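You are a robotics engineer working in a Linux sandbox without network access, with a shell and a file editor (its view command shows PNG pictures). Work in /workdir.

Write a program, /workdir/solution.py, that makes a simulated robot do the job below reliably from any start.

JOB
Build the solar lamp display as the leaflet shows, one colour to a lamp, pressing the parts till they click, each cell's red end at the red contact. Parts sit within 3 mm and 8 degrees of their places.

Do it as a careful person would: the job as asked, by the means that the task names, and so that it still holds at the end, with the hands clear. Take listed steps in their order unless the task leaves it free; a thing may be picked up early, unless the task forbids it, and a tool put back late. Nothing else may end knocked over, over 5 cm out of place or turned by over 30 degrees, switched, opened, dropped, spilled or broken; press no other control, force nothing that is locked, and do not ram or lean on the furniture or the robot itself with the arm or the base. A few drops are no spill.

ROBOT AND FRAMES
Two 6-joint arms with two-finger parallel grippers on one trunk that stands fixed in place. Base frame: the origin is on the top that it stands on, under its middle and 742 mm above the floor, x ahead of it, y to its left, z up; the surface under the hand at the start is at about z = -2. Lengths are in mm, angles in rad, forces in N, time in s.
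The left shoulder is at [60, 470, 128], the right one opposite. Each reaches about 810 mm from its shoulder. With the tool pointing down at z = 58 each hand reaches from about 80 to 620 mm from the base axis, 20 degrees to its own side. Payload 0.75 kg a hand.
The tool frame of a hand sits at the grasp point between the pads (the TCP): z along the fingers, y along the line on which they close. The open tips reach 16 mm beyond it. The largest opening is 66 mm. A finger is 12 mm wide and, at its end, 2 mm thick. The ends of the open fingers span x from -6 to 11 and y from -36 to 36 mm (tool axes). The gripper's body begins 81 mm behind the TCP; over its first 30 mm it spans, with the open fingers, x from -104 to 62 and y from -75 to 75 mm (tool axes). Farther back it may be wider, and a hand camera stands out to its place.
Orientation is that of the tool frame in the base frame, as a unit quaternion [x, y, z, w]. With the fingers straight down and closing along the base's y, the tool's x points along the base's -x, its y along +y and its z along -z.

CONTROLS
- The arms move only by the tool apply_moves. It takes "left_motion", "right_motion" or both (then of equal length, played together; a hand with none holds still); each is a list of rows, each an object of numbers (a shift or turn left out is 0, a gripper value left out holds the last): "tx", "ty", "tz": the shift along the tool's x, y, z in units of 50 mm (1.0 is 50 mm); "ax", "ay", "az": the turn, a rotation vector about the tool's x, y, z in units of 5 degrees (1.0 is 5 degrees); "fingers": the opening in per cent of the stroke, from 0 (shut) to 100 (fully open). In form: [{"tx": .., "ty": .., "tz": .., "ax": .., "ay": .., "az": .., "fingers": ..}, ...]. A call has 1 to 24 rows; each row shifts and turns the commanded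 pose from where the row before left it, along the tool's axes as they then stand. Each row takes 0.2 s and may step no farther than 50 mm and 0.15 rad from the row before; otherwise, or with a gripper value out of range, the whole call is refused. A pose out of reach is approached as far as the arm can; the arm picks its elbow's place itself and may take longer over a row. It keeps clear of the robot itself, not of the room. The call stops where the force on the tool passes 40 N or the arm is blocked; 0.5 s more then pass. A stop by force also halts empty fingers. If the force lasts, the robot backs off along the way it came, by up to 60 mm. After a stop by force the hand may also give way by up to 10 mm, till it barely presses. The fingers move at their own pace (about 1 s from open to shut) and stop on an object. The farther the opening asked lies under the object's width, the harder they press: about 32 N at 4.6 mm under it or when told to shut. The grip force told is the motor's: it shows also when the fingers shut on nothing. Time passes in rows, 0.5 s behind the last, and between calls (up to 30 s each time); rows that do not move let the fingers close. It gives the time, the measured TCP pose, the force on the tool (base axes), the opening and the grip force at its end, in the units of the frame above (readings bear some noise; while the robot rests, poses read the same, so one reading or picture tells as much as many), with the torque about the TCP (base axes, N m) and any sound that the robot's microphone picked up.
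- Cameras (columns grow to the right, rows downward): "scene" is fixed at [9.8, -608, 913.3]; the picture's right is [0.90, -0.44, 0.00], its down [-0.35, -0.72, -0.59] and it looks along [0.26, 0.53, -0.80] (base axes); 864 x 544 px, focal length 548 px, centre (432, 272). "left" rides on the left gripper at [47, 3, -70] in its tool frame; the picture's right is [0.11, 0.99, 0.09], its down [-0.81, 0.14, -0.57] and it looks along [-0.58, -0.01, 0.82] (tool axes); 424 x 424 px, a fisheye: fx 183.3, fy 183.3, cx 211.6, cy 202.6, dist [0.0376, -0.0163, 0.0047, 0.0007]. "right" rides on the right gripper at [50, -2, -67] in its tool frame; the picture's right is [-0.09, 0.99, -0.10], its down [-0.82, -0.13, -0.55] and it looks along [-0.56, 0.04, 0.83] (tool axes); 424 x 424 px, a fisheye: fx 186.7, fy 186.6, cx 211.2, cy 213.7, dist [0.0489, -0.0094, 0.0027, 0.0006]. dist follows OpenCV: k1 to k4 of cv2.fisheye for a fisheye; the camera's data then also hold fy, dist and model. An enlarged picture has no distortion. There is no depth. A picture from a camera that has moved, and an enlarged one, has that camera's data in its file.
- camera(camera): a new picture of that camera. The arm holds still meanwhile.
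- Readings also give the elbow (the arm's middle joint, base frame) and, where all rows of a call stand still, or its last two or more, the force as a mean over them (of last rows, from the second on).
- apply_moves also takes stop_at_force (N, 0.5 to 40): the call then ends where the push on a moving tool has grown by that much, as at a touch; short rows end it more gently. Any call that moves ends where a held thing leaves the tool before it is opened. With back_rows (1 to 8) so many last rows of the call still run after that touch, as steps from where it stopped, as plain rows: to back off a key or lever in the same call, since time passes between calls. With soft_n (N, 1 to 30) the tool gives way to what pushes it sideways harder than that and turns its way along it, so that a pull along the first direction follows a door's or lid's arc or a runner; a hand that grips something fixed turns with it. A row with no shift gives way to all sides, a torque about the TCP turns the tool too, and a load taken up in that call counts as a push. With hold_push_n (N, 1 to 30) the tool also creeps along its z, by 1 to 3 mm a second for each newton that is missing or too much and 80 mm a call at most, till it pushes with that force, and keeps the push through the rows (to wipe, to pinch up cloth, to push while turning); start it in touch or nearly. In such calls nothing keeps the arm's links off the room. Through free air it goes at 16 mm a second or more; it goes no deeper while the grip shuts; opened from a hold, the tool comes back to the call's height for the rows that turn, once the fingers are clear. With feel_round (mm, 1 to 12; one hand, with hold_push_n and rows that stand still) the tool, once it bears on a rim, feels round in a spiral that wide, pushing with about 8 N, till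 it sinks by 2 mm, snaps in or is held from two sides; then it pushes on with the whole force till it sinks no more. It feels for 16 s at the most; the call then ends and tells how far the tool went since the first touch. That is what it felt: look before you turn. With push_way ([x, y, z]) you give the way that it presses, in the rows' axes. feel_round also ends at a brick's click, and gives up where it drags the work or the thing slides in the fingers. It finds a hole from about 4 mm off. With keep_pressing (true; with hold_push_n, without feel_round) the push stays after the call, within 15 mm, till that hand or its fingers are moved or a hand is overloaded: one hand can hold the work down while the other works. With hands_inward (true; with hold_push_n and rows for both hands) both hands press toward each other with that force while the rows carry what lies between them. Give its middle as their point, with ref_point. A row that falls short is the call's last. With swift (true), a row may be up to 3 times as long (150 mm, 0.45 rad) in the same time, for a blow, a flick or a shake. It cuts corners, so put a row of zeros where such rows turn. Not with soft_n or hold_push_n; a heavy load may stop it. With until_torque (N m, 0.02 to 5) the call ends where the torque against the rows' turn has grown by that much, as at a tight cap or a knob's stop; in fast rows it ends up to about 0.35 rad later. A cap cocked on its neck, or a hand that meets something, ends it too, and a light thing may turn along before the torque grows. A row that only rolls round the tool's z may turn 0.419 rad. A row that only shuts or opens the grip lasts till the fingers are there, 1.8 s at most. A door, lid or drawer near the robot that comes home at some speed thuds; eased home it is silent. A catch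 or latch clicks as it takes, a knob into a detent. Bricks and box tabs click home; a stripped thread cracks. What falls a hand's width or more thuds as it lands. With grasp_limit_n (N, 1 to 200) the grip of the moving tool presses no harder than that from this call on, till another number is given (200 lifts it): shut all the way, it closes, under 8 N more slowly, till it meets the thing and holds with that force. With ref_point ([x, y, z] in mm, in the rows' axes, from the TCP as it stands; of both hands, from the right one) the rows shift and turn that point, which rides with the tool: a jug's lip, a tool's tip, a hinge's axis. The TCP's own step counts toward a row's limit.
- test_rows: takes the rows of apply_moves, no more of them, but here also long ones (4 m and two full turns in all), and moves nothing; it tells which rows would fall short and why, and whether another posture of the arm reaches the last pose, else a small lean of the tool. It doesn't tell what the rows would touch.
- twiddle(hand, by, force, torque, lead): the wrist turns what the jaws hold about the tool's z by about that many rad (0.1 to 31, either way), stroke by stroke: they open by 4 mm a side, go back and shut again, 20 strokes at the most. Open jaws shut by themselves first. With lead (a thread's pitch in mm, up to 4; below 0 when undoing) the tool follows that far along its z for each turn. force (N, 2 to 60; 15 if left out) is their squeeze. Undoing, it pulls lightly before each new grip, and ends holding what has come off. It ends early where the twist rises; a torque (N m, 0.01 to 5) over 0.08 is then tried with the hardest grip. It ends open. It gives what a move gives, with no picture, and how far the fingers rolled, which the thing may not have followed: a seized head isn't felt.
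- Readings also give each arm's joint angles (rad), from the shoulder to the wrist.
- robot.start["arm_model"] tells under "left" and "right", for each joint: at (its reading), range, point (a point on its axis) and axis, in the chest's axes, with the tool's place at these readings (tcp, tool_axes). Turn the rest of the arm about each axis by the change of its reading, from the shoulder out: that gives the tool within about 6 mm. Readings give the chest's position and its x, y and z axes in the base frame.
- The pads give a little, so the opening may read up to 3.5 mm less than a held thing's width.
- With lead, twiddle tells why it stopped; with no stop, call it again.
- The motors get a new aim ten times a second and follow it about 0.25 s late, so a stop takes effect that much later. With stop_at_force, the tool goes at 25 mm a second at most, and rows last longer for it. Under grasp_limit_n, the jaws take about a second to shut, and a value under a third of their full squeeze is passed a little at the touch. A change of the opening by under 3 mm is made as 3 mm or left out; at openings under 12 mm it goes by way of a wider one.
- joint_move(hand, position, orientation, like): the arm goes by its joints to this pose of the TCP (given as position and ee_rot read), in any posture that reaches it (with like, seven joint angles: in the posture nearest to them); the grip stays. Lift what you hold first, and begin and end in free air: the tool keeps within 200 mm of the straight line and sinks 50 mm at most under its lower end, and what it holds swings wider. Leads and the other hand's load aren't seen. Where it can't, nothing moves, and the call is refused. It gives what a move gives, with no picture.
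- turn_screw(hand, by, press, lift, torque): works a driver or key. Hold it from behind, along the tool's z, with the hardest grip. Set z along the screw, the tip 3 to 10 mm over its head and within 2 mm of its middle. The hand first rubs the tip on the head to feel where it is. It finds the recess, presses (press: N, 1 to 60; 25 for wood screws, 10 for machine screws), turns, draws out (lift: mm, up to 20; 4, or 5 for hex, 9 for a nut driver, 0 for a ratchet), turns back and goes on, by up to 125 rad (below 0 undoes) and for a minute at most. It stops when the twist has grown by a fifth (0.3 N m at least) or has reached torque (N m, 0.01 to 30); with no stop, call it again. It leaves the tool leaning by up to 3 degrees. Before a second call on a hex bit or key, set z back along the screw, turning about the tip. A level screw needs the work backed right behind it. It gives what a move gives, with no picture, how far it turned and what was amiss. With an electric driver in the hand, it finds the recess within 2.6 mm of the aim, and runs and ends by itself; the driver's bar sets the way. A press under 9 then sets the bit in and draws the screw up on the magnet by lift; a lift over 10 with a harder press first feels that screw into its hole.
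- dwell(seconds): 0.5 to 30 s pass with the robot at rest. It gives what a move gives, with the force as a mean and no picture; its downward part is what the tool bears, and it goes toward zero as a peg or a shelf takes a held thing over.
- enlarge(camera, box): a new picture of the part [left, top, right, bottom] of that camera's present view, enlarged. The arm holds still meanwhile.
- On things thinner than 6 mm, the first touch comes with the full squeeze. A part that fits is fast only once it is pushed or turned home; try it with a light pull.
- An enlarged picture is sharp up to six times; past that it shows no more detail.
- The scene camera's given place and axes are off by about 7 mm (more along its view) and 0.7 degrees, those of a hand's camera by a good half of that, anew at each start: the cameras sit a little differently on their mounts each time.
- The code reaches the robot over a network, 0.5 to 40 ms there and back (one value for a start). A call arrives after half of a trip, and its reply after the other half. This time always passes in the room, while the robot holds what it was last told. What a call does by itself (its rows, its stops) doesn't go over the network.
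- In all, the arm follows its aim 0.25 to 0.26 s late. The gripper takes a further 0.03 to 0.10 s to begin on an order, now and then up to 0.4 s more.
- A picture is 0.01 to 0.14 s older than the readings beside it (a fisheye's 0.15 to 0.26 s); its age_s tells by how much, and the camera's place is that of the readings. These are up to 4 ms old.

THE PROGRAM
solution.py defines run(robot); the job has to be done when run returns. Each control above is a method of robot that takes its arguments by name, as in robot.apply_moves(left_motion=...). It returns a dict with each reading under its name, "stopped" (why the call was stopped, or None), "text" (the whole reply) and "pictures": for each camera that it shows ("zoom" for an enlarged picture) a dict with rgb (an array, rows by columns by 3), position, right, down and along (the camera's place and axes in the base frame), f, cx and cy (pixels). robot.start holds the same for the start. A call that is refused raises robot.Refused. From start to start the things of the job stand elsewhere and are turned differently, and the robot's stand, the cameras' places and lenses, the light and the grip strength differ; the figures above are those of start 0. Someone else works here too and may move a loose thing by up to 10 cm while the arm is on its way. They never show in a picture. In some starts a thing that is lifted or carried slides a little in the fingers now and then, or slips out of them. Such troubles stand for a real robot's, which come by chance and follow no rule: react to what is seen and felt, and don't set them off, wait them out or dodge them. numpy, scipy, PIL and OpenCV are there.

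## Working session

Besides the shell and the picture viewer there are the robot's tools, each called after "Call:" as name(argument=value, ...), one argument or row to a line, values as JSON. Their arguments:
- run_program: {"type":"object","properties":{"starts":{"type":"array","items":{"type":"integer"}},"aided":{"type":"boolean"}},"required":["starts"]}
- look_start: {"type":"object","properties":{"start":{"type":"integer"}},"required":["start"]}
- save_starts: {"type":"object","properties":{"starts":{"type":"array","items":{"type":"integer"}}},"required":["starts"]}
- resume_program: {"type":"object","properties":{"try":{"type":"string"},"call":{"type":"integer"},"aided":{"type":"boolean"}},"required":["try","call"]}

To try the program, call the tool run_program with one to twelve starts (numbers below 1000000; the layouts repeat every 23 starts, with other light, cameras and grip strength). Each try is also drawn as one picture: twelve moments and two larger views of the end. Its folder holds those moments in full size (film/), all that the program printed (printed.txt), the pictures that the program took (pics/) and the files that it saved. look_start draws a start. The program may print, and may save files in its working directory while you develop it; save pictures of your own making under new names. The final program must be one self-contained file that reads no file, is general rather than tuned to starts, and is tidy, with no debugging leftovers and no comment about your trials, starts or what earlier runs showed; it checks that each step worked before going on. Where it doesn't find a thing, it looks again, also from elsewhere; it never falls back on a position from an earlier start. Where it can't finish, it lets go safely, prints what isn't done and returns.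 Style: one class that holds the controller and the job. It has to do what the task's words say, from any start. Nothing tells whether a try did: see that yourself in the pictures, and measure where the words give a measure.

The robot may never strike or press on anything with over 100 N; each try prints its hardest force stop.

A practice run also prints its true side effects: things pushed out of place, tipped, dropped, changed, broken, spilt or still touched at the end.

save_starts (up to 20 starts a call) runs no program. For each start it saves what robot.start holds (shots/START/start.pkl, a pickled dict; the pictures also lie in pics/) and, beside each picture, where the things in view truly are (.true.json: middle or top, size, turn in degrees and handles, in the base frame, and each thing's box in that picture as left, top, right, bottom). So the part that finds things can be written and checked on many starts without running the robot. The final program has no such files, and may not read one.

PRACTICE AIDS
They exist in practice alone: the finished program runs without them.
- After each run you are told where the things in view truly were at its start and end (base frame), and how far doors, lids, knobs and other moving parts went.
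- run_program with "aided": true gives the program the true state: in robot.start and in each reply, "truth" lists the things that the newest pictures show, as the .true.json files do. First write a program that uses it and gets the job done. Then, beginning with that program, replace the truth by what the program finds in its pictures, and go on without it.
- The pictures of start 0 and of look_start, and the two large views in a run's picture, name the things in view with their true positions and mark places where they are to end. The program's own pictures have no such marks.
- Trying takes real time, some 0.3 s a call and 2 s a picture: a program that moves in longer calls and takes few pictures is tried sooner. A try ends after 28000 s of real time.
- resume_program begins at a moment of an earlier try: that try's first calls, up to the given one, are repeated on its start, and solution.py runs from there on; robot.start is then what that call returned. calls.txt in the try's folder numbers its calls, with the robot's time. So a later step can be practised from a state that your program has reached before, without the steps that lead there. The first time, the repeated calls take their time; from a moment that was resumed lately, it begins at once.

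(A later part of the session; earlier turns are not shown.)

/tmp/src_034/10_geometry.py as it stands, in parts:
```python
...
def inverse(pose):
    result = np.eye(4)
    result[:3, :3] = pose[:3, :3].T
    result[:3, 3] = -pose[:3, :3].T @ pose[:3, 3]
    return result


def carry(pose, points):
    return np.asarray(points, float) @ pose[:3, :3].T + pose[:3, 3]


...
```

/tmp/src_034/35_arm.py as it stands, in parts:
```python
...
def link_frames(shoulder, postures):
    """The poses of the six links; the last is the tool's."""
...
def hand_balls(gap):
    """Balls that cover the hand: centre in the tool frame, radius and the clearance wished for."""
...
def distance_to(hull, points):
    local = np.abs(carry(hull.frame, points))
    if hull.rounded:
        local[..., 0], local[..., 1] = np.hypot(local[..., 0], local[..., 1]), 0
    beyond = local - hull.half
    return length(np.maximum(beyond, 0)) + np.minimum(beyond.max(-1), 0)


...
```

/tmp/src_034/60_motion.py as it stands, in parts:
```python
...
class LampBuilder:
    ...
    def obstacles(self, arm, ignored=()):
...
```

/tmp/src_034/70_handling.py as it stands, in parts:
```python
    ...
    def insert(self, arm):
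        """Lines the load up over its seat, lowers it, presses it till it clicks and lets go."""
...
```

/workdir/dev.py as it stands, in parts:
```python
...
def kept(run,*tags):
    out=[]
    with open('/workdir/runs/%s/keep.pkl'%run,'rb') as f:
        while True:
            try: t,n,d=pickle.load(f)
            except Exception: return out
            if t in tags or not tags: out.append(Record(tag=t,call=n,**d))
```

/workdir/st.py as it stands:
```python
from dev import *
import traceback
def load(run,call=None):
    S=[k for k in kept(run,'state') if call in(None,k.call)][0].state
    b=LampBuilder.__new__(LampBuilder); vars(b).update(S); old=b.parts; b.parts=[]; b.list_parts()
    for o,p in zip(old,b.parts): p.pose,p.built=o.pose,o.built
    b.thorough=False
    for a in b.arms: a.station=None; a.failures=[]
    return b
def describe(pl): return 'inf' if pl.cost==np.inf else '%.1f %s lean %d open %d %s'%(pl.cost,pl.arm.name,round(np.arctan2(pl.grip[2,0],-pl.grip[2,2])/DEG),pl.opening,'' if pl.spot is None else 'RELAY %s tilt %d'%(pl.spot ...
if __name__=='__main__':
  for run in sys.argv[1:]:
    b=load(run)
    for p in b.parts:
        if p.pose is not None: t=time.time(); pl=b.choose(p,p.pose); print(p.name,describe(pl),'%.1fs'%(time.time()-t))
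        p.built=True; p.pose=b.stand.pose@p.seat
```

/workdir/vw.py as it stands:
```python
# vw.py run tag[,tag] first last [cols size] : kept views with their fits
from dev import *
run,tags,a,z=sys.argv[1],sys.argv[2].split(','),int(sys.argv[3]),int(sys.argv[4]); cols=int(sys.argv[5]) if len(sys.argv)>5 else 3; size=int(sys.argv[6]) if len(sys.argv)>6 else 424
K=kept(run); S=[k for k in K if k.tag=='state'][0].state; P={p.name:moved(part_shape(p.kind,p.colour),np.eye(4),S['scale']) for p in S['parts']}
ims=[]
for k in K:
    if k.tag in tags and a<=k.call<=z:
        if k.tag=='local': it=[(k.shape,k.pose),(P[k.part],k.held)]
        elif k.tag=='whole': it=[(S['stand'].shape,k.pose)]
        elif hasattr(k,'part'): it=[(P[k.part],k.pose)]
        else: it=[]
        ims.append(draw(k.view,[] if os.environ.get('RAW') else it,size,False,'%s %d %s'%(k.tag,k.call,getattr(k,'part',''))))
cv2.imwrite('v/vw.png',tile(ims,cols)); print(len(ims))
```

Call:
run_program(
  starts=[31,32,33,34,46,47,48,49],
  aided=true,
)

```text
start 31: the program ran to its end; ended at 1295 s after 939 calls; force stops 0; side effects: none; picture: runs/034_start31/film.png
truly, at the start (base frame, mm): lamp display stand middle [268.0, 137.0, 21.0], turned -13.0 degrees; price sign middle [420.0, 333.0, 46.0], turned -5.0 degrees; black lamp spike middle [525.0, 531.0, 4.0], turned 3.0 degrees; black lamp tube middle [466.0, 362.0, 51.0], turned -157.0 degrees; black lamp lens middle [415.0, -218.0, 21.0], turned -34.0 degrees; black lamp head middle [508.0, -134.0, 5.0], turned -122.0 degrees; rechargeable cell middle [262.0, 533.0, -3.0], turned -89.0 degrees; black lamp lid middle [264.0, -475.0, 2.0], turned 110.0 degrees; white lamp spike middle [302.0, 470.0, 4.0],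 turned -134.0 degrees; white lamp tube middle [635.0, 414.0, 2.0], turned 51.0 degrees; white lamp lens middle [86.0, -87.0, 21.0], turned -160.0 degrees; white lamp head middle [487.0, 37.0, 5.0], turned -30.0 degrees; rechargeable cell middle [188.0, 273.0, -3.0], turned 42.0 degrees; white lamp lid middle [564.0, -194.0, 2.0], turned 142.0 degrees; orange lamp spike middle [480.0, 597.0, 0.0], turned 67.0 degrees; orange lamp tube middle [251.0, 286.0, 2.0], turned -77.0 degrees
truly, at the end (base frame, mm): lamp display stand middle [268.0, 137.0, 21.0], turned -13.0 degrees; price sign middle [407.0, 104.0, 67.0], turned 167.0 degrees; black lamp tube middle [141.0, 168.0, 110.0], turned -155.0 degrees; black lamp lens middle [141.0, 168.0, 179.0], turned -70.0 degrees; black lamp head middle [141.0, 168.0, 217.0], turned -14.0 degrees; black lamp lid middle [141.0, 168.0, 228.0], turned -13.0 degrees; white lamp tube middle [233.0, 146.0, 101.0], turned 62.0 degrees; white lamp lens middle [233.0, 146.0, 160.0], turned -158.0 degrees; white lamp head middle [233.0, 146.0, 198.0], turned -13.0 degrees; white lamp lid middle [233.0, 146.0, 209.0], turned 167.0 degrees; orange lamp spike middle [325.0, 124.0, 41.0], turned -99.0 degrees; orange lamp tube middle [325.0, 124.0, 91.0], turned 46.0 degrees; orange lamp lens middle [325.0, 124.0, 141.0], turned 28.0 degrees; orange lamp head middle [325.0, 124.0, 180.0], turned -13.0 degrees; orange lamp lid middle [325.0, 124.0, 190.0], turned 167.0 degrees; lamp parts rack middle [408.0, 408.0, 22.0], turned -96.0 degrees
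Trying again: the black head has slid in the fingers.
The display is built.

start 32: the program ran to its end; ended at 1254 s after 885 calls; force stops 0; side effects: none; picture: runs/034_start32/film.png
truly, at the start (base frame, mm): lamp display stand middle [321.0, -6.0, 28.0], turned -96.0 degrees; price sign middle [428.0, 227.0, 51.0], turned -2.0 degrees; black lamp spike middle [370.0, 472.0, 9.0], turned 100.0 degrees; black lamp tube middle [465.0, 302.0, 56.0], turned 91.0 degrees; black lamp lens middle [103.0, -319.0, 28.0], turned 37.0 degrees; black lamp head middle [477.0, -341.0, 14.0], turned 155.0 degrees; rechargeable cell middle [322.0, 469.0, 7.0], turned 164.0 degrees; black lamp lid middle [257.0, -556.0, 11.0], turned -133.0 degrees; white lamp spike middle [195.0, 149.0, 9.0], turned 177.0 degrees; white lamp tube middle [105.0, 184.0, 11.0], turned 62.0 degrees; white lamp lens middle [474.0, -99.0, 28.0], turned -165.0 degrees; white lamp head middle [152.0, -183.0, 14.0], turned -120.0 degrees; rechargeable cell middle [274.0, 323.0, 7.0], turned 101.0 degrees; white lamp lid middle [407.0, -486.0, 11.0], turned -92.0 degrees; orange lamp spike middle [207.0, 368.0, 9.0], turned 121.0 degrees; orange lamp tube middle [407.0, 450.0, 11.0], turned 4.0 degrees
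truly, at the end (base frame, mm): lamp display stand middle [321.0, -6.0, 28.0], turned -96.0 degrees; price sign middle [307.0, -136.0, 70.0], turned -96.0 degrees; black lamp tube middle [334.0, 114.0, 110.0], turned 69.0 degrees; black lamp lens middle [334.0, 114.0, 173.0], turned -93.0 degrees; black lamp head middle [334.0, 114.0, 208.0], turned -96.0 degrees; black lamp lid middle [334.0, 114.0, 218.0], turned 84.0 degrees; white lamp tube middle [325.0, 27.0, 102.0], turned 174.0 degrees; white lamp lens middle [325.0, 27.0, 156.0], turned -149.0 degrees; white lamp head middle [325.0, 27.0, 191.0], turned -95.0 degrees; rechargeable cell middle [325.0, 27.0, 202.0], turned -95.0 degrees; white lamp lid middle [325.0, 27.0, 201.0], turned 84.0 degrees; orange lamp spike middle [316.0, -59.0, 46.0], turned 170.0 degrees; orange lamp tube middle [316.0, -59.0, 93.0], turned -170.0 degrees; orange lamp lens middle [316.0, -59.0, 138.0], turned -57.0 degrees; orange lamp head middle [316.0, -59.0, 174.0], turned -95.0 degrees; rechargeable cell middle [334.0, 114.0, 217.0], turned -96.0 degrees
The display is built.

start 33: the program ran to its end; ended at 1511 s after 1043 calls; force stops 0; side effects: none; picture: runs/034_start33/film.png
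truly, at the start (base frame, mm): lamp display stand middle [318.0, 67.0, 25.0], turned -89.0 degrees; price sign middle [382.0, 333.0, 47.0], turned -4.0 degrees; black lamp spike middle [295.0, 582.0, 7.0], turned -24.0 degrees; black lamp tube middle [423.0, 385.0, 52.0], turned -94.0 degrees; black lamp lens middle [599.0, -228.0, 25.0], turned -8.0 degrees; black lamp head middle [322.0, -415.0, 12.0], turned -143.0 degrees; rechargeable cell middle [373.0, 597.0, 5.0], turned -61.0 degrees; black lamp lid middle [277.0, -227.0, 9.0], turned -135.0 degrees; white lamp spike middle [483.0, 411.0, 9.0], turned 80.0 degrees; white lamp tube middle [563.0, 245.0, 8.0], turned -101.0 degrees; white lamp lens middle [481.0, -403.0, 25.0], turned 142.0 degrees; white lamp head middle [435.0, 139.0, 12.0], turned 80.0 degrees; rechargeable cell middle [410.0, 440.0, 12.0], turned 58.0 degrees; white lamp lid middle [97.0, -256.0, 9.0], turned 177.0 degrees; orange lamp spike middle [477.0, 264.0, 7.0], turned -35.0 degrees; orange lamp tube middle [201.0, 223.0, 8.0], turned 75.0 degrees
truly, at the end (base frame, mm): lamp display stand middle [318.0, 67.0, 25.0], turned -89.0 degrees; price sign middle [320.0, -58.0, 66.0], turned 91.0 degrees; black lamp spike middle [316.0, 182.0, 43.0], turned -117.0 degrees; black lamp tube middle [316.0, 182.0, 104.0], turned -123.0 degrees; black lamp lens middle [316.0, 182.0, 164.0], turned 79.0 degrees; black lamp head middle [316.0, 182.0, 198.0], turned -89.0 degrees; black lamp lid middle [316.0, 182.0, 208.0], turned -89.0 degrees; white lamp spike middle [317.0, 99.0, 43.0], turned -5.0 degrees; white lamp tube middle [317.0, 99.0, 96.0], turned -153.0 degrees; white lamp lens middle [317.0, 99.0, 148.0], turned 130.0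 degrees; white lamp head middle [317.0, 99.0, 181.0], turned -89.0 degrees; rechargeable cell middle [316.0, 182.0, 208.0], turned -89.0 degrees; white lamp lid middle [317.0, 99.0, 191.0], turned -89.0 degrees; orange lamp spike middle [319.0, 16.0, 43.0], turned 169.0 degrees; orange lamp tube middle [319.0, 16.0, 87.0], turned 45.0 degrees; orange lamp lens middle [319.0, 16.0, 131.0], turned -34.0 degrees
Trying again: the fingers did not get round the black head.
Trying again: the fingers did not get round the black cell.
The display is built.

start 34: the program ran to its end; ended at 1482 s after 1045 calls; force stops 0; side effects: none; picture: runs/034_start34/film.png
truly, at the start (base frame, mm): lamp display stand middle [305.0, -135.0, 22.0], turned -90.0 degrees; price sign middle [388.0, 137.0, 46.0], turned -6.0 degrees; black lamp spike middle [592.0, 118.0, 3.0], turned -177.0 degrees; black lamp tube middle [433.0, 187.0, 51.0], turned 0.0 degrees; black lamp lens middle [139.0, -618.0, 22.0], turned 154.0 degrees; black lamp head middle [280.0, -538.0, 8.0], turned 146.0 degrees; rechargeable cell middle [344.0, 380.0, 0.0], turned 116.0 degrees; black lamp lid middle [419.0, -177.0, 5.0], turned -175.0 degrees; white lamp spike middle [451.0, 402.0, 3.0], turned 114.0 degrees; white lamp tube middle [551.0, 192.0, 4.0], turned -24.0 degrees; white lamp lens middle [465.0, -595.0, 22.0], turned 81.0 degrees; white lamp head middle [206.0, -58.0, 8.0], turned 87.0 degrees; rechargeable cell middle [151.0, 329.0, 0.0], turned -166.0 degrees; white lamp lid middle [471.0, -262.0, 5.0], turned 38.0 degrees; orange lamp spike middle [535.0, 278.0, 3.0], turned 136.0 degrees; orange lamp tube middle [531.0, -122.0, 4.0], turned 8.0 degrees
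truly, at the end (base frame, mm): lamp display stand middle [305.0, -135.0, 22.0], turned -90.0 degrees; price sign middle [305.0, -268.0, 65.0], turned -90.0 degrees; black lamp tube middle [306.0, -11.0, 106.0], turned -4.0 degrees; black lamp lens middle [306.0, -11.0, 171.0], turned -165.0 degrees; black lamp head middle [306.0, -11.0, 207.0], turned -90.0 degrees; rechargeable cell middle [306.0, -11.0, 217.0], turned -90.0 degrees; black lamp lid middle [306.0, -11.0, 217.0], turned 90.0 degrees; white lamp tube middle [305.0, -100.0, 97.0], turned -32.0 degrees; white lamp lens middle [305.0, -100.0, 153.0], turned 157.0 degrees; white lamp head middle [305.0, -100.0, 189.0], turned -91.0 degrees; rechargeable cell middle [305.0, -100.0, 199.0], turned -90.0 degrees; white lamp lid middle [305.0, -100.0, 199.0], turned 90.0 degrees; orange lamp spike middle [305.0, -189.0, 41.0], turned 124.0 degrees; orange lamp tube middle [305.0, -189.0, 88.0], turned 180.0 degrees; orange lamp lens middle [305.0, -189.0, 135.0], turned -90.0 degrees; orange lamp head middle [305.0, -189.0, 171.0], turned -90.0 degrees
Trying again: the orange spike has slid in the fingers.
Trying again: the price sign did not go into its seat.
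Trying again: the price sign did not go into its seat.
Trying again: the price sign did not go into its seat.
Trying again: the price sign did not go into its seat.
Trying again: the price sign did not go into its seat.
The display is built.

start 46: the program ran to its end; ended at 26 s after 13 calls; force stops 0; side effects: none; picture: runs/034_start46/film.png
truly, at the start (base frame, mm): lamp display stand middle [273.0, 41.0, 28.0], turned -91.0 degrees; price sign middle [303.0, 313.0, 53.0], turned -2.0 degrees; black lamp spike middle [391.0, 90.0, 9.0], turned -46.0 degrees; black lamp tube middle [328.0, 384.0, 59.0], turned -12.0 degrees; black lamp lens middle [531.0, -300.0, 28.0], turned 98.0 degrees; black lamp head middle [493.0, -377.0, 13.0], turned -159.0 degrees; rechargeable cell middle [204.0, 454.0, 14.0], turned 94.0 degrees; black lamp lid middle [285.0, -464.0, 10.0], turned 173.0 degrees; white lamp spike middle [411.0, 493.0, 10.0], turned -56.0 degrees; white lamp tube middle [452.0, 270.0, 10.0], turned 50.0 degrees; white lamp lens middle [381.0, 3.0, 28.0], turned -98.0 degrees; white lamp head middle [28.0, -330.0, 13.0], turned 35.0 degrees; rechargeable cell middle [233.0, 326.0, 14.0], turned -36.0 degrees; white lamp lid middle [381.0, -222.0, 10.0], turned -132.0 degrees; orange lamp spike middle [196.0, 355.0, 16.0], turned -83.0 degrees; orange lamp tube middle [369.0, 200.0, 10.0], turned -84.0 degrees
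truly, at the end (base frame, mm): lamp display stand middle [273.0, 41.0, 28.0], turned -91.0 degrees; price sign middle [303.0, 313.0, 53.0], turned -2.0 degrees; black lamp spike middle [391.0, 90.0, 9.0], turned -46.0 degrees; black lamp tube middle [328.0, 384.0, 59.0], turned -12.0 degrees; black lamp lens middle [531.0, -300.0, 28.0], turned 98.0 degrees; black lamp head middle [493.0, -377.0, 13.0], turned -159.0 degrees; rechargeable cell middle [204.0, 454.0, 14.0], turned 94.0 degrees; black lamp lid middle [285.0, -464.0, 10.0], turned 173.0 degrees; white lamp spike middle [411.0, 493.0, 10.0], turned -56.0 degrees; white lamp tube middle [452.0, 270.0, 10.0], turned 50.0 degrees; white lamp lens middle [381.0, 3.0, 28.0], turned -98.0 degrees; white lamp head middle [28.0, -330.0, 13.0], turned 35.0 degrees; rechargeable cell middle [233.0, 326.0, 14.0], turned -36.0 degrees; white lamp lid middle [381.0, -222.0, 10.0], turned -132.0 degrees; orange lamp spike middle [196.0, 355.0, 16.0], turned -83.0 degrees; orange lamp tube middle [369.0, 200.0, 10.0], turned -84.0 degrees
Stopping: the right arm was stopped on its way.
Not done: the whole display.

start 47: the program ran to its end; ended at 1336 s after 979 calls; force stops 0; side effects: none; picture: runs/034_start47/film.png
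truly, at the start (base frame, mm): lamp display stand middle [288.0, -109.0, 26.0], turned 124.0 degrees; price sign middle [372.0, 141.0, 48.0], turned 6.0 degrees; black lamp spike middle [333.0, 67.0, 8.0], turned 92.0 degrees; black lamp tube middle [403.0, 173.0, 53.0], turned 157.0 degrees; black lamp lens middle [390.0, -659.0, 26.0], turned 148.0 degrees; black lamp head middle [477.0, -465.0, 12.0], turned -45.0 degrees; rechargeable cell middle [125.0, 355.0, 5.0], turned -35.0 degrees; black lamp lid middle [369.0, -351.0, 9.0], turned -75.0 degrees; white lamp spike middle [482.0, 246.0, 8.0], turned 62.0 degrees; white lamp tube middle [373.0, 404.0, 9.0], turned -49.0 degrees; white lamp lens middle [273.0, -583.0, 26.0], turned -175.0 degrees; white lamp head middle [289.0, -360.0, 12.0], turned -156.0 degrees; rechargeable cell middle [214.0, 254.0, 5.0], turned 69.0 degrees; white lamp lid middle [581.0, -500.0, 9.0], turned 70.0 degrees; orange lamp spike middle [249.0, 356.0, 8.0], turned 126.0 degrees; orange lamp tube middle [198.0, 97.0, 9.0], turned 130.0 degrees
truly, at the end (base frame, mm): lamp display stand middle [288.0, -109.0, 26.0], turned 124.0 degrees; price sign middle [219.0, -4.0, 67.0], turned -56.0 degrees; black lamp tube middle [353.0, -205.0, 105.0], turned 73.0 degrees; black lamp lens middle [353.0, -205.0, 166.0], turned -99.0 degrees; black lamp head middle [353.0, -205.0, 200.0], turned 123.0 degrees; black lamp lid middle [353.0, -205.0, 209.0], turned -56.0 degrees; white lamp tube middle [306.0, -136.0, 97.0], turned -16.0 degrees; white lamp lens middle [306.0, -136.0, 149.0], turned -76.0 degrees; white lamp head middle [306.0, -136.0, 183.0], turned 124.0 degrees; white lamp lid middle [306.0, -136.0, 192.0], turned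 124.0 degrees; orange lamp spike middle [260.0, -66.0, 43.0], turned 75.0 degrees; orange lamp tube middle [260.0, -66.0, 88.0], turned 48.0 degrees; orange lamp lens middle [260.0, -66.0, 132.0], turned -93.0 degrees; orange lamp head middle [260.0, -66.0, 166.0], turned 124.0 degrees; orange lamp lid middle [260.0, -66.0, 176.0], turned -56.0 degrees
Trying again: the fingers did not get round the black tube.
Trying again: the orange lid is not where it was.
Trying again: the orange lid is not where it was.
Trying again: the orange lid is not where it was.
Trying again: the orange lid is not where it was.
The display is built.

start 48: the program ran to its end; ended at 1433 s after 1020 calls; force stops 0; side effects: none; picture: runs/034_start48/film.png
truly, at the start (base frame, mm): lamp display stand middle [339.0, -58.0, 27.0], turned -83.0 degrees; price sign middle [378.0, 186.0, 53.0], turned 9.0 degrees; black lamp spike middle [442.0, 409.0, 6.0], turned 24.0 degrees; black lamp tube middle [411.0, 251.0, 58.0], turned -173.0 degrees; black lamp lens middle [419.0, -528.0, 27.0], turned 62.0 degrees; black lamp head middle [676.0, -425.0, 12.0], turned 13.0 degrees; rechargeable cell middle [191.0, 356.0, 3.0], turned 32.0 degrees; black lamp lid middle [515.0, -6.0, 8.0], turned -23.0 degrees; white lamp spike middle [446.0, 57.0, 7.0], turned -94.0 degrees; white lamp tube middle [500.0, 160.0, 8.0], turned 61.0 degrees; white lamp lens middle [545.0, -187.0, 27.0], turned 151.0 degrees; white lamp head middle [346.0, -342.0, 12.0], turned 1.0 degrees; rechargeable cell middle [252.0, 315.0, 12.0], turned 94.0 degrees; white lamp lid middle [482.0, -412.0, 8.0], turned -91.0 degrees; orange lamp spike middle [195.0, 303.0, 6.0], turned 3.0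 degrees; orange lamp tube middle [260.0, 243.0, 16.0], turned -149.0 degrees
truly, at the end (base frame, mm): lamp display stand middle [339.0, -58.0, 27.0], turned -83.0 degrees; price sign middle [356.0, -202.0, 75.0], turned -83.0 degrees; black lamp spike middle [323.0, 75.0, 48.0], turned -42.0 degrees; black lamp tube middle [323.0, 75.0, 119.0], turned 170.0 degrees; black lamp lens middle [323.0, 75.0, 189.0], turned -113.0 degrees; black lamp head middle [323.0, 75.0, 229.0], turned -83.0 degrees; rechargeable cell middle [323.0, 75.0, 239.0], turned -83.0 degrees; black lamp lid middle [323.0, 75.0, 240.0], turned -84.0 degrees; white lamp spike middle [335.0, -21.0, 48.0], turned 8.0 degrees; white lamp tube middle [335.0, -21.0, 109.0], turned 55.0 degrees; white lamp lens middle [335.0, -21.0, 170.0], turned -175.0 degrees; white lamp head middle [335.0, -21.0, 209.0], turned -83.0 degrees; white lamp lid middle [335.0, -21.0, 220.0], turned 97.0 degrees; orange lamp spike middle [346.0, -117.0, 48.0], turned 147.0 degrees; orange lamp tube middle [346.0, -117.0, 100.0], turned 52.0 degrees; orange lamp lens middle [346.0, -117.0, 150.0], turned -89.0 degrees
Trying again: the orange tube did not come up.
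Trying again: the orange tube is not in the fingers.
Trying again: the orange lens did not go into its seat.
The display is built.

start 49: the program ran to its end; ended at 1316 s after 911 calls; force stops 0; side effects: none; picture: runs/034_start49/film.png
truly, at the start (base frame, mm): lamp display stand middle [315.0, -35.0, 21.0], turned -27.0 degrees; price sign middle [393.0, 154.0, 44.0], turned 4.0 degrees; black lamp spike middle [222.0, 291.0, 2.0], turned 83.0 degrees; black lamp tube middle [431.0, 210.0, 48.0], turned -44.0 degrees; black lamp lens middle [391.0, -277.0, 21.0], turned -154.0 degrees; black lamp head middle [451.0, -344.0, 7.0], turned 149.0 degrees; rechargeable cell middle [250.0, 356.0, -1.0], turned -92.0 degrees; black lamp lid middle [247.0, -539.0, 4.0], turned 73.0 degrees; white lamp spike middle [519.0, 136.0, 2.0], turned 111.0 degrees; white lamp tube middle [536.0, 251.0, 3.0], turned 21.0 degrees; white lamp lens middle [214.0, -330.0, 21.0], turned -16.0 degrees; white lamp head middle [177.0, -636.0, 7.0], turned 99.0 degrees; rechargeable cell middle [313.0, 291.0, 7.0], turned 146.0 degrees; white lamp lid middle [138.0, -354.0, 4.0], turned 94.0 degrees; orange lamp spike middle [181.0, 136.0, 2.0], turned -156.0 degrees; orange lamp tube middle [230.0, 197.0, 3.0], turned 85.0 degrees
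truly, at the end (base frame, mm): lamp display stand middle [315.0, -35.0, 21.0], turned -27.0 degrees; price sign middle [431.0, -93.0, 63.0], turned -27.0 degrees; black lamp spike middle [208.0, 19.0, 39.0], turned 32.0 degrees; black lamp tube middle [208.0, 19.0, 103.0], turned -52.0 degrees; black lamp lens middle [208.0, 19.0, 165.0], turned -129.0 degrees; black lamp head middle [208.0, 19.0, 200.0], turned -26.0 degrees; rechargeable cell middle [285.0, -20.0, 192.0], turned -26.0 degrees; black lamp lid middle [208.0, 19.0, 210.0], turned -26.0 degrees; white lamp tube middle [285.0, -20.0, 94.0], turned 36.0 degrees; white lamp lens middle [285.0, -20.0, 148.0], turned -42.0 degrees; white lamp head middle [285.0, -20.0, 183.0], turned -27.0 degrees; rechargeable cell middle [208.0, 19.0, 211.0], turned -27.0 degrees; white lamp lid middle [285.0, -20.0, 193.0], turned 153.0 degrees; orange lamp spike middle [362.0, -59.0, 39.0], turned 45.0 degrees; orange lamp tube middle [362.0, -59.0, 85.0], turned -176.0 degrees; orange lamp lens middle [362.0, -59.0, 131.0], turned -100.0 degrees
The display is built.
```

```bash
cd /workdir && cut -c1-260 runs/034_start46/log.txt | grep -v "~~"; cut -c1-200 runs/034_start46/calls.txt | head -14; python - <<'E'
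import sys; sys.path.insert(0,'/workdir')
from dev import *
for k in kept('034_start46','drive'): print(k.call,k.name,k.aim,k.q,k.n)
E
```

```text
  10.4 #4 mount right 0.89 [ 0.8 -0.2  3. ] [ 0.1 -0.1  0.1]
  15.0 #9 stand 0.69 [265.7  19.4   3.2] -88.5 [ 0.7 -0. ]
  21.1 #10    says: stopped in row 20 (right hand): the arm was blocked; the commanded pose is now the measured one
  21.1 #10 STOPPED right stopped in row 20 (right hand): the arm was blocked; the commanded pose is now the measured one
  21.1 #10 STOPPING Traceback (most recent call last):
  File "solution.py", line 1918, in work
    self.calibrate()
  File "solution.py", line 1194, in calibrate
    self.face(carry(self.stand.pose, (along, 0, STAND_TOP)), distance, lean * DEG, [arm], earlier)
  File "solution.py", line 1141, in face
    self.travel(arm, posture)
  File "solution.py", line 1081, in travel
    raise RuntimeError('the %s arm was stopped on its way' % arm.name)
RuntimeError: the right arm was stopped on its way

  22.8 #11    says: right hand out of reach, approached as far as the arm can: row 2 (row 2: joint 3 at its end (1 is at the shoulder); short by 11.0 mm and 0.017 rad)
  22.8 #11 STOPPED right None
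  24.4 #12    says: right hand out of reach, approached as far as the arm can: row 2 (row 2: joint 3 at its end (1 is at the shoulder); short by 10.0 mm and 0.017 rad)
  24.4 #12 STOPPED right None
  26.0 #13    says: right hand out of reach, approached as far as the arm can: row 2 (row 2: joint 3 at its end (1 is at the shoulder); short by 8.0 mm and 0.017 rad)
  26.0 #13 STOPPED right None
  26.0 #13 real 23 cpu 4
1 4.0 s apply_moves
2 9.4 s apply_moves
3 10.4 s dwell
4 10.4 s enlarge
5 10.7 s enlarge
6 10.8 s camera
7 14.0 s apply_moves
8 15.0 s dwell
9 15.0 s camera
10 21.1 s apply_moves
11 22.8 s apply_moves
12 24.4 s apply_moves
13 26.0 s apply_moves
1 left [ 0.76 -0.31  1.65 -0.    1.75  0.01] [ 0.75 -0.3   1.65  0.    1.75 -0.  ] 17
2 right [0.97 0.19 0.82 0.14 1.74 2.59] [0.98 0.47 0.36 0.13 2.05 2.58] 23
7 right [0.98 0.21 0.82 0.14 1.74 2.59] [0.93 0.37 0.37 0.12 2.04 2.62] 12
```

```bash
cd /workdir && awk '/price sign cost/{f=1} f' runs/034_start34/log.txt | grep -v -E "see|down|gap" | cut -c8-125 | head -56
```

```text
#874 price sign cost 5.0 left lean 55 open 20 RELAY [384.8 138.8   0.2]
#892   held 0.88 [ 0.1  0.  -0.2] [-0.   0.5  0.1]
#892   pass 0.1 0.0 [141.4 119.1  10.6] -150 -35
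#916   held 0.78 [ 1.9 -0.2  0.4] [0.5 1.7 0. ]
#918   seat 0.75 0.93 33 [ 0.6 -0.2 -0.8] [-0.3 -0.1 -0.1] [-0.1 -0.6  0.1]
#928   held 0.77 [ 0.1 -0.   0.3] [-0.   0.1  0.1]
#930   seat 0.75 0.87 27 [ 0.6 -1.  -0.6] [-0.3  0.  -0. ] [-0.1  0.2  0.5]
#930   hover [0.4 0.4 7.2]
#931   press 0 False [-2.7, -4.0, 23.6] [ 3.4  3.7 14.2]
#932   press 6 False [-3.6, -4.7, 27.5] [ 2.3  4.  14.2]
#933 TROUBLE the price sign did not go into its seat
#937   held 0.78 [ 1.  -0.  -0.2] [-0.1  2.5 -0. ]
#939   seat 0.76 0.93 32 [ 0.8 -0.4 -0.6] [-0.4 -0.1  0. ] [-0.2 -0.4  0.1]
#945   held 0.77 [-0. -0.  0.] [ 0.1  0.1 -0. ]
#947   seat 0.76 0.9 25 [ 0.7 -0.9 -0.6] [-0.3  0.   0. ] [-0.1  0.2  0.4]
#950   hover [0.5 0.1 7.6]
#951   press 0 False [-0.3, -0.7, 3.9] [ 0.8 -0.9 -0.2]
#952   press 0 False [-1.8, -6.2, 15.6] [1.3 0.3 6.2]
#953   press 6 False [-1.1, -3.8, 19.7] [1.4 0.2 6.3]
#954   press 12 False [-2.5, -3.6, 25.5] [1.3 0.2 6.2]
#955 TROUBLE the price sign did not go into its seat
#959   held 0.77 [ 0.8  0.  -0.5] [-0.   1.9  0.1]
#961   seat 0.8 0.93 29 [ 0.8  0.2 -0.7] [-0.4  0.   0. ] [-0.1 -0.8  0. ]
#967   held 0.77 [-0.1 -0.  -0.2] [ 0.   0.2 -0. ]
#969   seat 0.77 0.92 13 [ 0.7  0.1 -0.5] [-0.3  0.1  0.1] [-0.  -0.3  0. ]
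#972   hover [-0.2  0.3  7.8]
#973   press 0 False [-4.1, -3.6, 23.1] [ 3.4  2.8 13.9]
#974   press 6 False [-3.5, -4.9, 29.5] [ 2.9  3.1 13.8]
#975 TROUBLE the price sign did not go into its seat
#979   held 0.78 [ 0.7  0.  -0.7] [-0.1  2.1 -0. ]
#981   seat 0.79 0.93 33 [ 0.8  0.  -0.7] [-0.4  0.1  0. ] [-0.1 -0.5  0.3]
#989   held 0.77 [-0.1 -0.  -0.1] [0.  0.3 0.1]
#991   seat 0.8 0.9 26 [ 0.4  0.3 -0.4] [-0.2  0.1  0. ] [-0.1 -0.5  0.1]
#991   hover [ 0.4 -0.3  7.5]
#992   press 0 False [0.3, -0.6, 3.8] [ 0.2 -1.4 -0. ]
#993   press 0 False [-3.6, -6.9, 16.7] [1.6 0.1 6.3]
#994   press 6 False [-4.6, -4.7, 21.7] [1.5 0.1 6.4]
#995   press 12 False [0.0, -4.0, 24.5] [1.4 0.2 6.3]
#996 TROUBLE the price sign did not go into its seat
#1000   held 0.77 [ 0.7 -0.  -0.6] [ 0.1  2.  -0.1]
#1002   seat 0.78 0.93 29 [ 0.5  0.1 -0.4] [-0.3  0.1  0.1] [-0.1 -0.6  0.1]
#1007   held 0.76 [-1.  -0.1 -0. ] [-0.4  2.2  0. ]
#1009   seat 0.8 0.92 13 [ 0.8 -0.1 -0.3] [-0.2  0.3  0.1] [-0.  -0.3  0.1]
#1015   hover [0.3 0.1 8.5]
#1016   press 0 False [-5.9, -7.7, 24.7] [ 3.4  3.5 14.2]
#1017   press 6 False [-5.1, -5.7, 29.2] [ 2.4  4.  14.4]
#1018 TROUBLE the price sign did not go into its seat
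#1022   held 0.81 [5.3 0.1 3.6] [ 0.5 -2.5 -0.7]
#1024   seat 0.79 0.93 29 [ 0.8  0.2 -0.5] [-0.3  0.1  0.1] [-0.1 -0.5  0.1]
#1030   held 0.82 [ 0.1 -0.   0. ] [ 0.1  0.1 -0. ]
#1032   seat 0.81 0.89 15 [ 0.9  0.4 -0.3] [-0.2  0.2  0. ] [-0.  -0.4  0. ]
#1032   hover [-0.2  0.2  7.7]
#1033   press 0 False [0.1, -0.4, 4.4] [0.6 0.6 1.2]
#1034   press 0 False [1.4, -0.4, 4.6] [0.6 0.8 0.5]
#1035   press 6 False [6.1, 4.3, 3.6] [-0.2  0.9  0.5]
#1036   press 12 False [-2.8, 4.1, 11.4] [-0.9  0.7  0.5]
```

```bash
cd /workdir && python - <<'E'
import sys; sys.path.insert(0,'/workdir')
from dev import *
for run in ('034_start46','032_start23','034_start47'):
  for k in kept(run,'drive')[1:4]: print(run,k.call,k.aim,k.q,k.n,k.r[k.name+'_joint angles'],k.r[k.name+'_position'],k.r[k.name+'_force'])
s=pickle.load(open('shots/0/start.pkl','rb')); print([(j['range']) for j in s['arm_model']['right']['joints']] if 'joints' in s['arm_model']['right'] else s['arm_model']['right'].keys())
E
```

```text
034_start46 2 [0.97 0.19 0.82 0.14 1.74 2.59] [0.98 0.47 0.36 0.13 2.05 2.58] 23 [0.977, 0.639, 0.0, 0.024, 0.152, 2.217, 2.611] [298.1, -73.9, 378.1] [-1.4, -3.0, -7.4]
034_start46 7 [0.98 0.21 0.82 0.14 1.74 2.59] [0.93 0.37 0.37 0.12 2.04 2.62] 12 [0.93, 0.543, 0.0, 0.024, 0.129, 2.217, 2.646] [303.7, -108.0, 420.8] [1.1, -0.2, 2.9]
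032_start23 2 [0.97 0.21 0.82 0.14 1.74 2.59] [0.97 0.22 0.83 0.14 1.74 2.58] 18 [0.969, 0.222, 0.0, 0.836, 0.136, 1.74, 2.578] [293.7, -82.5, 368.5] [-5.9, -7.4, -8.3]
032_start23 7 [0.98 0.19 0.83 0.13 1.74 2.58] [0.97 0.22 0.83 0.13 1.74 2.58] 3 [0.969, 0.22, 0.0, 0.836, 0.134, 1.738, 2.578] [294.0, -82.8, 369.2] [6.9, 8.6, 7.6]
032_start23 10 [ 1.44 -0.12  1.84 -0.43  0.88  2.6 ] [ 1.43 -0.1   1.84 -0.42  0.89  2.59] 11 [1.428, -0.094, 0.0, 1.84, -0.421, 0.89, 2.587] [183.1, -57.8, 219.1] [1.9, 6.6, 1.4]
034_start47 3 [0.98 0.21 0.82 0.14 1.74 2.59] [0.97 0.22 0.83 0.14 1.74 2.58] 21 [0.972, 0.22, 0.0, 0.838, 0.136, 1.74, 2.574] [291.9, -81.9, 368.9] [-5.8, -10.0, -8.8]
034_start47 8 [0.97 0.19 0.83 0.13 1.74 2.58] [0.97 0.21 0.83 0.14 1.74 2.58] 3 [0.972, 0.215, 0.0, 0.833, 0.136, 1.737, 2.58] [291.7, -82.5, 372.6] [3.1, 5.6, 3.1]
034_start47 11 [ 0.33 -0.1   1.92  0.77  1.32  2.28] [ 0.34 -0.08  1.92  0.76  1.32  2.29] 13 [0.335, -0.08, 0.0, 1.922, 0.761, 1.318, 2.293] [332.6, -233.9, 203.4] [7.5, 3.9, 0.7]
dict_keys(['at', 'range', 'point', 'axis', 'slides', 'tcp', 'tool_axes'])
```

Call:
save_starts(
  starts=[46],
)

```text
shots/46: start.pkl, pics/000_scene.true.json, pics/000_right.true.json, pics/000_left.true.json
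```

View /workdir/runs/034_start46/film.png

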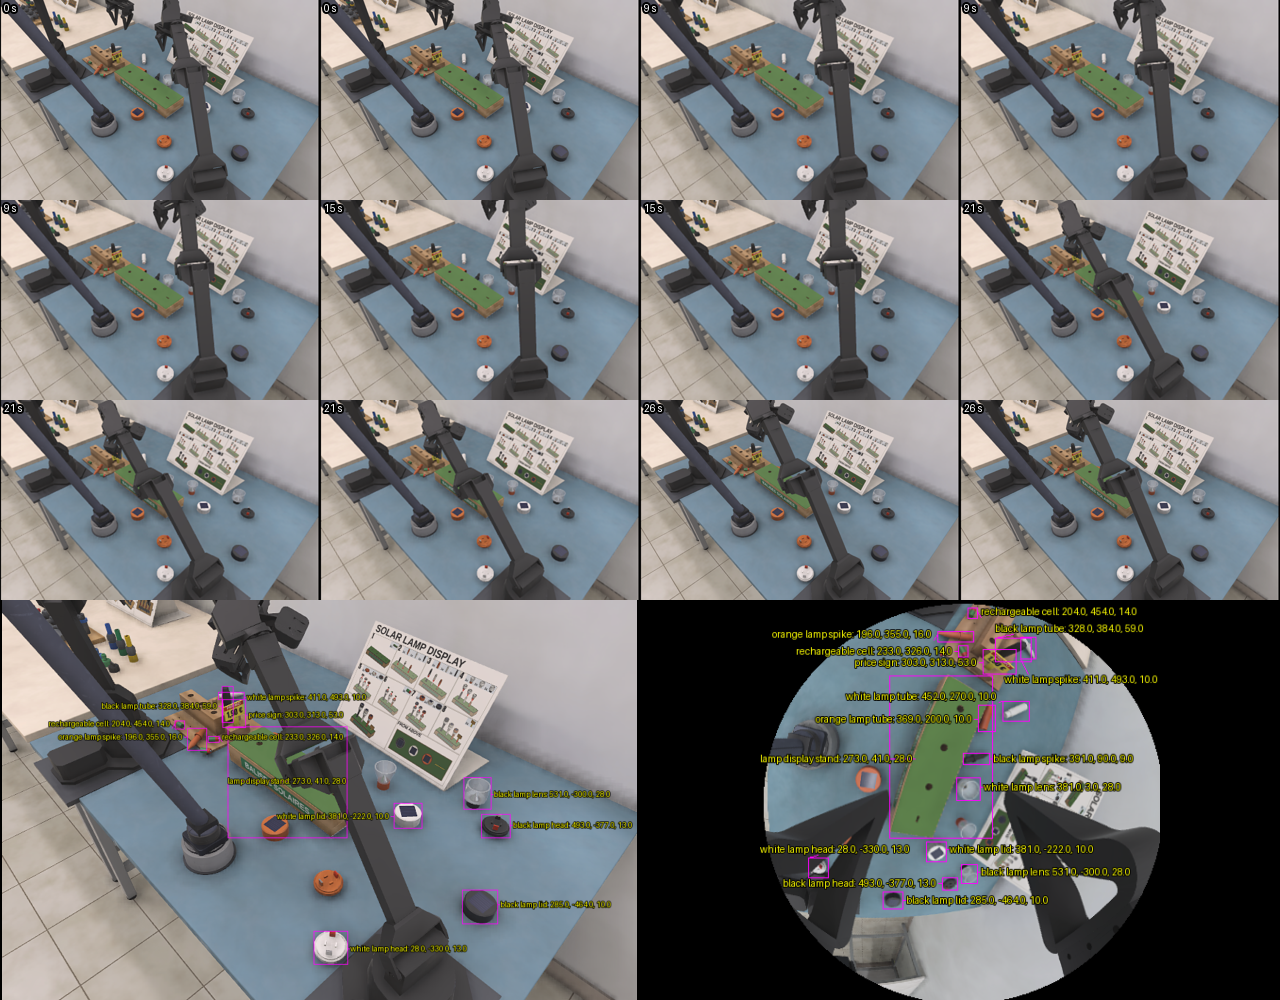

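Call:
save_starts(
  starts=[50,51,52,53,54,55,56,57,69,70,71,72,73,74,75,76,77,78,79,80],
)

```text
shots/50: start.pkl, pics/000_scene.true.json, pics/000_right.true.json, pics/000_left.true.json
shots/51: start.pkl, pics/000_scene.true.json, pics/000_right.true.json, pics/000_left.true.json
shots/52: start.pkl, pics/000_scene.true.json, pics/000_right.true.json, pics/000_left.true.json
shots/53: start.pkl, pics/000_scene.true.json, pics/000_right.true.json, pics/000_left.true.json
shots/54: start.pkl, pics/000_scene.true.json, pics/000_right.true.json, pics/000_left.true.json
shots/55: start.pkl, pics/000_scene.true.json, pics/000_right.true.json, pics/000_left.true.json
shots/56: start.pkl, pics/000_scene.true.json, pics/000_right.true.json, pics/000_left.true.json
shots/57: start.pkl, pics/000_scene.true.json, pics/000_right.true.json, pics/000_left.true.json
shots/69: start.pkl, pics/000_scene.true.json, pics/000_right.true.json, pics/000_left.true.json
shots/70: start.pkl, pics/000_scene.true.json, pics/000_right.true.json, pics/000_left.true.json
shots/71: start.pkl, pics/000_scene.true.json, pics/000_right.true.json, pics/000_left.true.json
shots/72: start.pkl, pics/000_scene.true.json, pics/000_right.true.json, pics/000_left.true.json
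shots/73: start.pkl, pics/000_scene.true.json, pics/000_right.true.json, pics/000_left.true.json
shots/74: start.pkl, pics/000_scene.true.json, pics/000_right.true.json, pics/000_left.true.json
shots/75: start.pkl, pics/000_scene.true.json, pics/000_right.true.json, pics/000_left.true.json
shots/76: start.pkl, pics/000_scene.true.json, pics/000_right.true.json, pics/000_left.true.json
shots/77: start.pkl, pics/000_scene.true.json, pics/000_right.true.json, pics/000_left.true.json
shots/78: start.pkl, pics/000_scene.true.json, pics/000_right.true.json, pics/000_left.true.json
shots/79: start.pkl, pics/000_scene.true.json, pics/000_right.true.json, pics/000_left.true.json
shots/80: start.pkl, pics/000_scene.true.json, pics/000_right.true.json, pics/000_left.true.json
```

Call:
save_starts(
  starts=[92,93,94,95,96,97,98,99,100,101,102,103,115,116,117,118,119,120,121,122],
)

```text
shots/92: start.pkl, pics/000_scene.true.json, pics/000_right.true.json, pics/000_left.true.json
shots/93: start.pkl, pics/000_scene.true.json, pics/000_right.true.json, pics/000_left.true.json
shots/94: start.pkl, pics/000_scene.true.json, pics/000_right.true.json, pics/000_left.true.json
shots/95: start.pkl, pics/000_scene.true.json, pics/000_right.true.json, pics/000_left.true.json
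shots/96: start.pkl, pics/000_scene.true.json, pics/000_right.true.json, pics/000_left.true.json
shots/97: start.pkl, pics/000_scene.true.json, pics/000_right.true.json, pics/000_left.true.json
shots/98: start.pkl, pics/000_scene.true.json, pics/000_right.true.json, pics/000_left.true.json
shots/99: start.pkl, pics/000_scene.true.json, pics/000_right.true.json, pics/000_left.true.json
shots/100: start.pkl, pics/000_scene.true.json, pics/000_right.true.json, pics/000_left.true.json
shots/101: start.pkl, pics/000_scene.true.json, pics/000_right.true.json, pics/000_left.true.json
shots/102: start.pkl, pics/000_scene.true.json, pics/000_right.true.json, pics/000_left.true.json
shots/103: start.pkl, pics/000_scene.true.json, pics/000_right.true.json, pics/000_left.true.json
shots/115: start.pkl, pics/000_scene.true.json, pics/000_right.true.json, pics/000_left.true.json
shots/116: start.pkl, pics/000_scene.true.json, pics/000_right.true.json, pics/000_left.true.json
shots/117: start.pkl, pics/000_scene.true.json, pics/000_right.true.json, pics/000_left.true.json
shots/118: start.pkl, pics/000_scene.true.json, pics/000_right.true.json, pics/000_left.true.json
shots/119: start.pkl, pics/000_scene.true.json, pics/000_right.true.json, pics/000_left.true.json
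shots/120: start.pkl, pics/000_scene.true.json, pics/000_right.true.json, pics/000_left.true.json
shots/121: start.pkl, pics/000_scene.true.json, pics/000_right.true.json, pics/000_left.true.json
shots/122: start.pkl, pics/000_scene.true.json, pics/000_right.true.json, pics/000_left.true.json
```

```bash
cd /workdir && python - <<'E'
import pickle,glob,numpy as np
np.set_printoptions(precision=2,suppress=True,linewidth=170)
R=[]
for d in glob.glob('shots/*'):
    s=pickle.load(open(d+'/start.pkl','rb')); R.append((int(d[6:]),s))
for h in ('left','right'):
    Q=np.array([s[h+'_joint angles'] for _,s in R]); P=np.array([s[h+'_position'] for _,s in R])
    print(h,Q.min(0),Q.max(0),P.min(0),P.max(0))
    for i in np.argsort(Q[:,3])[:7 if h=='right' else 2]: print('  ',R[i][0],Q[i],P[i],R[i][1][h+'_ee_rot'])
print(s['arm_model']['right']['range'])
E
```

```text
left [ 0.01 -0.07  0.    0.26 -0.    1.49  0.  ] [1.11 0.82 0.   1.74 0.   2.09 1.1 ] [282.1   9.9 201.5] [395.5 468.5 307.9]
   52 [0.98 0.82 0.   0.26 0.   2.09 0.97] [350.1  38.2 229.9] [0.004, 1.0, 0.01, -0.007]
   99 [0.98 0.82 0.   0.27 0.   2.07 0.97] [349.9  35.3 226.5] [0.004, 1.0, 0.009, -0.007]
right [ 0.23 -0.18  0.    0.23 -0.    1.58  0.23] [1.11 0.84 0.   1.61 0.   2.1  1.1 ] [ 269.5 -389.6  222.4] [407.4 -17.6 345.9]
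   46 [0.98 0.84 0.   0.23 0.   2.1  0.97] [349.1 -35.9 229.3] [-0.004, 1.0, -0.009, -0.006]
   92 [0.97 0.69 0.   0.5  0.   1.97 0.96] [347.8 -46.3 230.2] [-0.004, 1.0, -0.01, -0.007]
   56 [0.97 0.65 0.   0.6  0.   1.92 0.96] [346.9 -50.6 225.8] [-0.005, 1.0, -0.011, -0.008]
   10 [0.97 0.64 0.   0.61 0.   1.92 0.96] [347.  -51.2 226.3] [-0.005, 1.0, -0.01, -0.007]
   8 [1.11 0.62 0.   0.66 0.   1.88 1.1 ] [285.6 -17.6 222.4] [-0.005, 1.0, -0.011, -0.006]
   100 [0.96 0.6  0.   0.7  0.   1.87 0.95] [346.1 -57.  222.7] [-0.004, 1.0, -0.01, -0.008]
   102 [1.08 0.45 0.   0.79 0.   1.92 1.07] [280.2 -60.9 267.4] [-0.004, 1.0, -0.011, -0.006]
[[-3.05433, 3.05433], [-1.81514, 1.22173], [0.0, 0.0], [0.03491, 3.10669], [-3.05433, 3.05433], [-1.8326, 2.19911], [-3.05433, 3.05433]]
```

```bash
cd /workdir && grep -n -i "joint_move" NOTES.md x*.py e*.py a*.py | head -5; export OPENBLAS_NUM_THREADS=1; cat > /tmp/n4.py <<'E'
import sys; sys.path.insert(0,'/workdir')
from st import *
run=sys.argv[1]; calls=list(map(int,sys.argv[2:])); b=load(run,[k.call for k in kept(run,'state') if k.call<calls[0]][-1])
for k in kept(run,'drive'):
    if k.call in calls:
        arm=b.arms[k.name=='right']; q=k.q+arm.offsets; T=link_frames(arm.shoulder,q)[5]; B=hand_balls(k.r[k.name+'_finger_gap']); H=b.obstacles(arm,[p for p in b.parts if not p.built][:1])
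        D=np.array([distance_to(h,carry(T,B[:,:3]))-B[:,3] for h in H]); o=np.argsort(D.min(0))[:2]
        print(k.call,q,'tcp',T[:3,3].round(),'z',T[:3,2],k.r[k.name+'_force'],[(B[j,:4].round().tolist(),D[:,j].min().round(),inverse(H[D[:,j].argmin()].frame)[:3,3].round().tolist()) for j in o[:1]]); print('    lag',(k.aim-k.q)*100)
E
python /tmp/n4.py 034_start34 926 931 950 952 954 1036; python vw.py 034_start34 whole 925 950 3 400
```

```text
x2.py:5:        P=b.tool(arm); b.ask('joint_move',hand=arm.name,position=P[:3,3].tolist(),orientation=Rotation.from_matrix(P[:3,:3]).as_quat().tolist()); old=arm.aim; arm.aim=postures_for(arm.shoulder,P)
926 [ 0.33 -0.22  2.26  0.73  1.   -1.63] tcp [ 308. -268.  136.] z [ 0.    0.59 -0.8 ] [1.0, 0.0, 2.9] [([-1.0, 1.0, 16.0, 0.0], np.float64(47.0), [307.0, -186.0, 133.0])]
    lag [-0.69 -0.08 -0.04  1.19 -0.1  -0.86]
931 [ 0.32 -0.21  2.28  0.78  0.98 -1.67] tcp [ 310. -265.  136.] z [ 0.02  0.62 -0.78] [-2.7, -4.0, 23.6] [([-1.0, 3.0, 16.0, 0.0], np.float64(44.0), [307.0, -186.0, 133.0])]
    lag [ 0.24  2.52  1.18 -1.13 -1.28 -1.18]
950 [ 0.3  -0.21  2.28  0.79  1.01 -1.7 ] tcp [ 308. -269.  136.] z [ 0.    0.63 -0.78] [0.1, 1.6, 3.1] [([-1.0, 1.0, 16.0, 0.0], np.float64(47.0), [307.0, -186.0, 133.0])]
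    lag [-0.85  0.01 -0.23  1.37  0.27 -0.7 ]
952 [ 0.29 -0.15  2.34  0.87  0.93 -1.83] tcp [ 309. -269.  106.] z [ 0.    0.64 -0.77] [-1.8, -6.2, 15.6] [([9.0, 2.0, 16.0, 0.0], np.float64(38.0), [307.0, -132.0, 49.0])]
    lag [ 1.28  0.9   0.79  0.85 -1.94 -0.61]
954 [ 0.29 -0.15  2.34  0.87  0.93 -1.83] tcp [ 308. -269.  106.] z [ 0.    0.64 -0.77] [-2.5, -3.6, 25.5] [([9.0, 2.0, 16.0, 0.0], np.float64(38.0), [307.0, -132.0, 49.0])]
    lag [ 1.19  2.42  2.21 -2.68 -2.05 -0.3 ]
1036 [ 0.23 -0.12  2.37  1.    0.98 -1.97] tcp [ 307. -268.  105.] z [-0.01  0.72 -0.7 ] [-2.8, 4.1, 11.4] [([9.0, -2.0, 16.0, 0.0], np.float64(38.0), [307.0, -132.0, 49.0])]
    lag [-0.69  1.25 -0.12 -3.27 -0.65  1.18]
3
```

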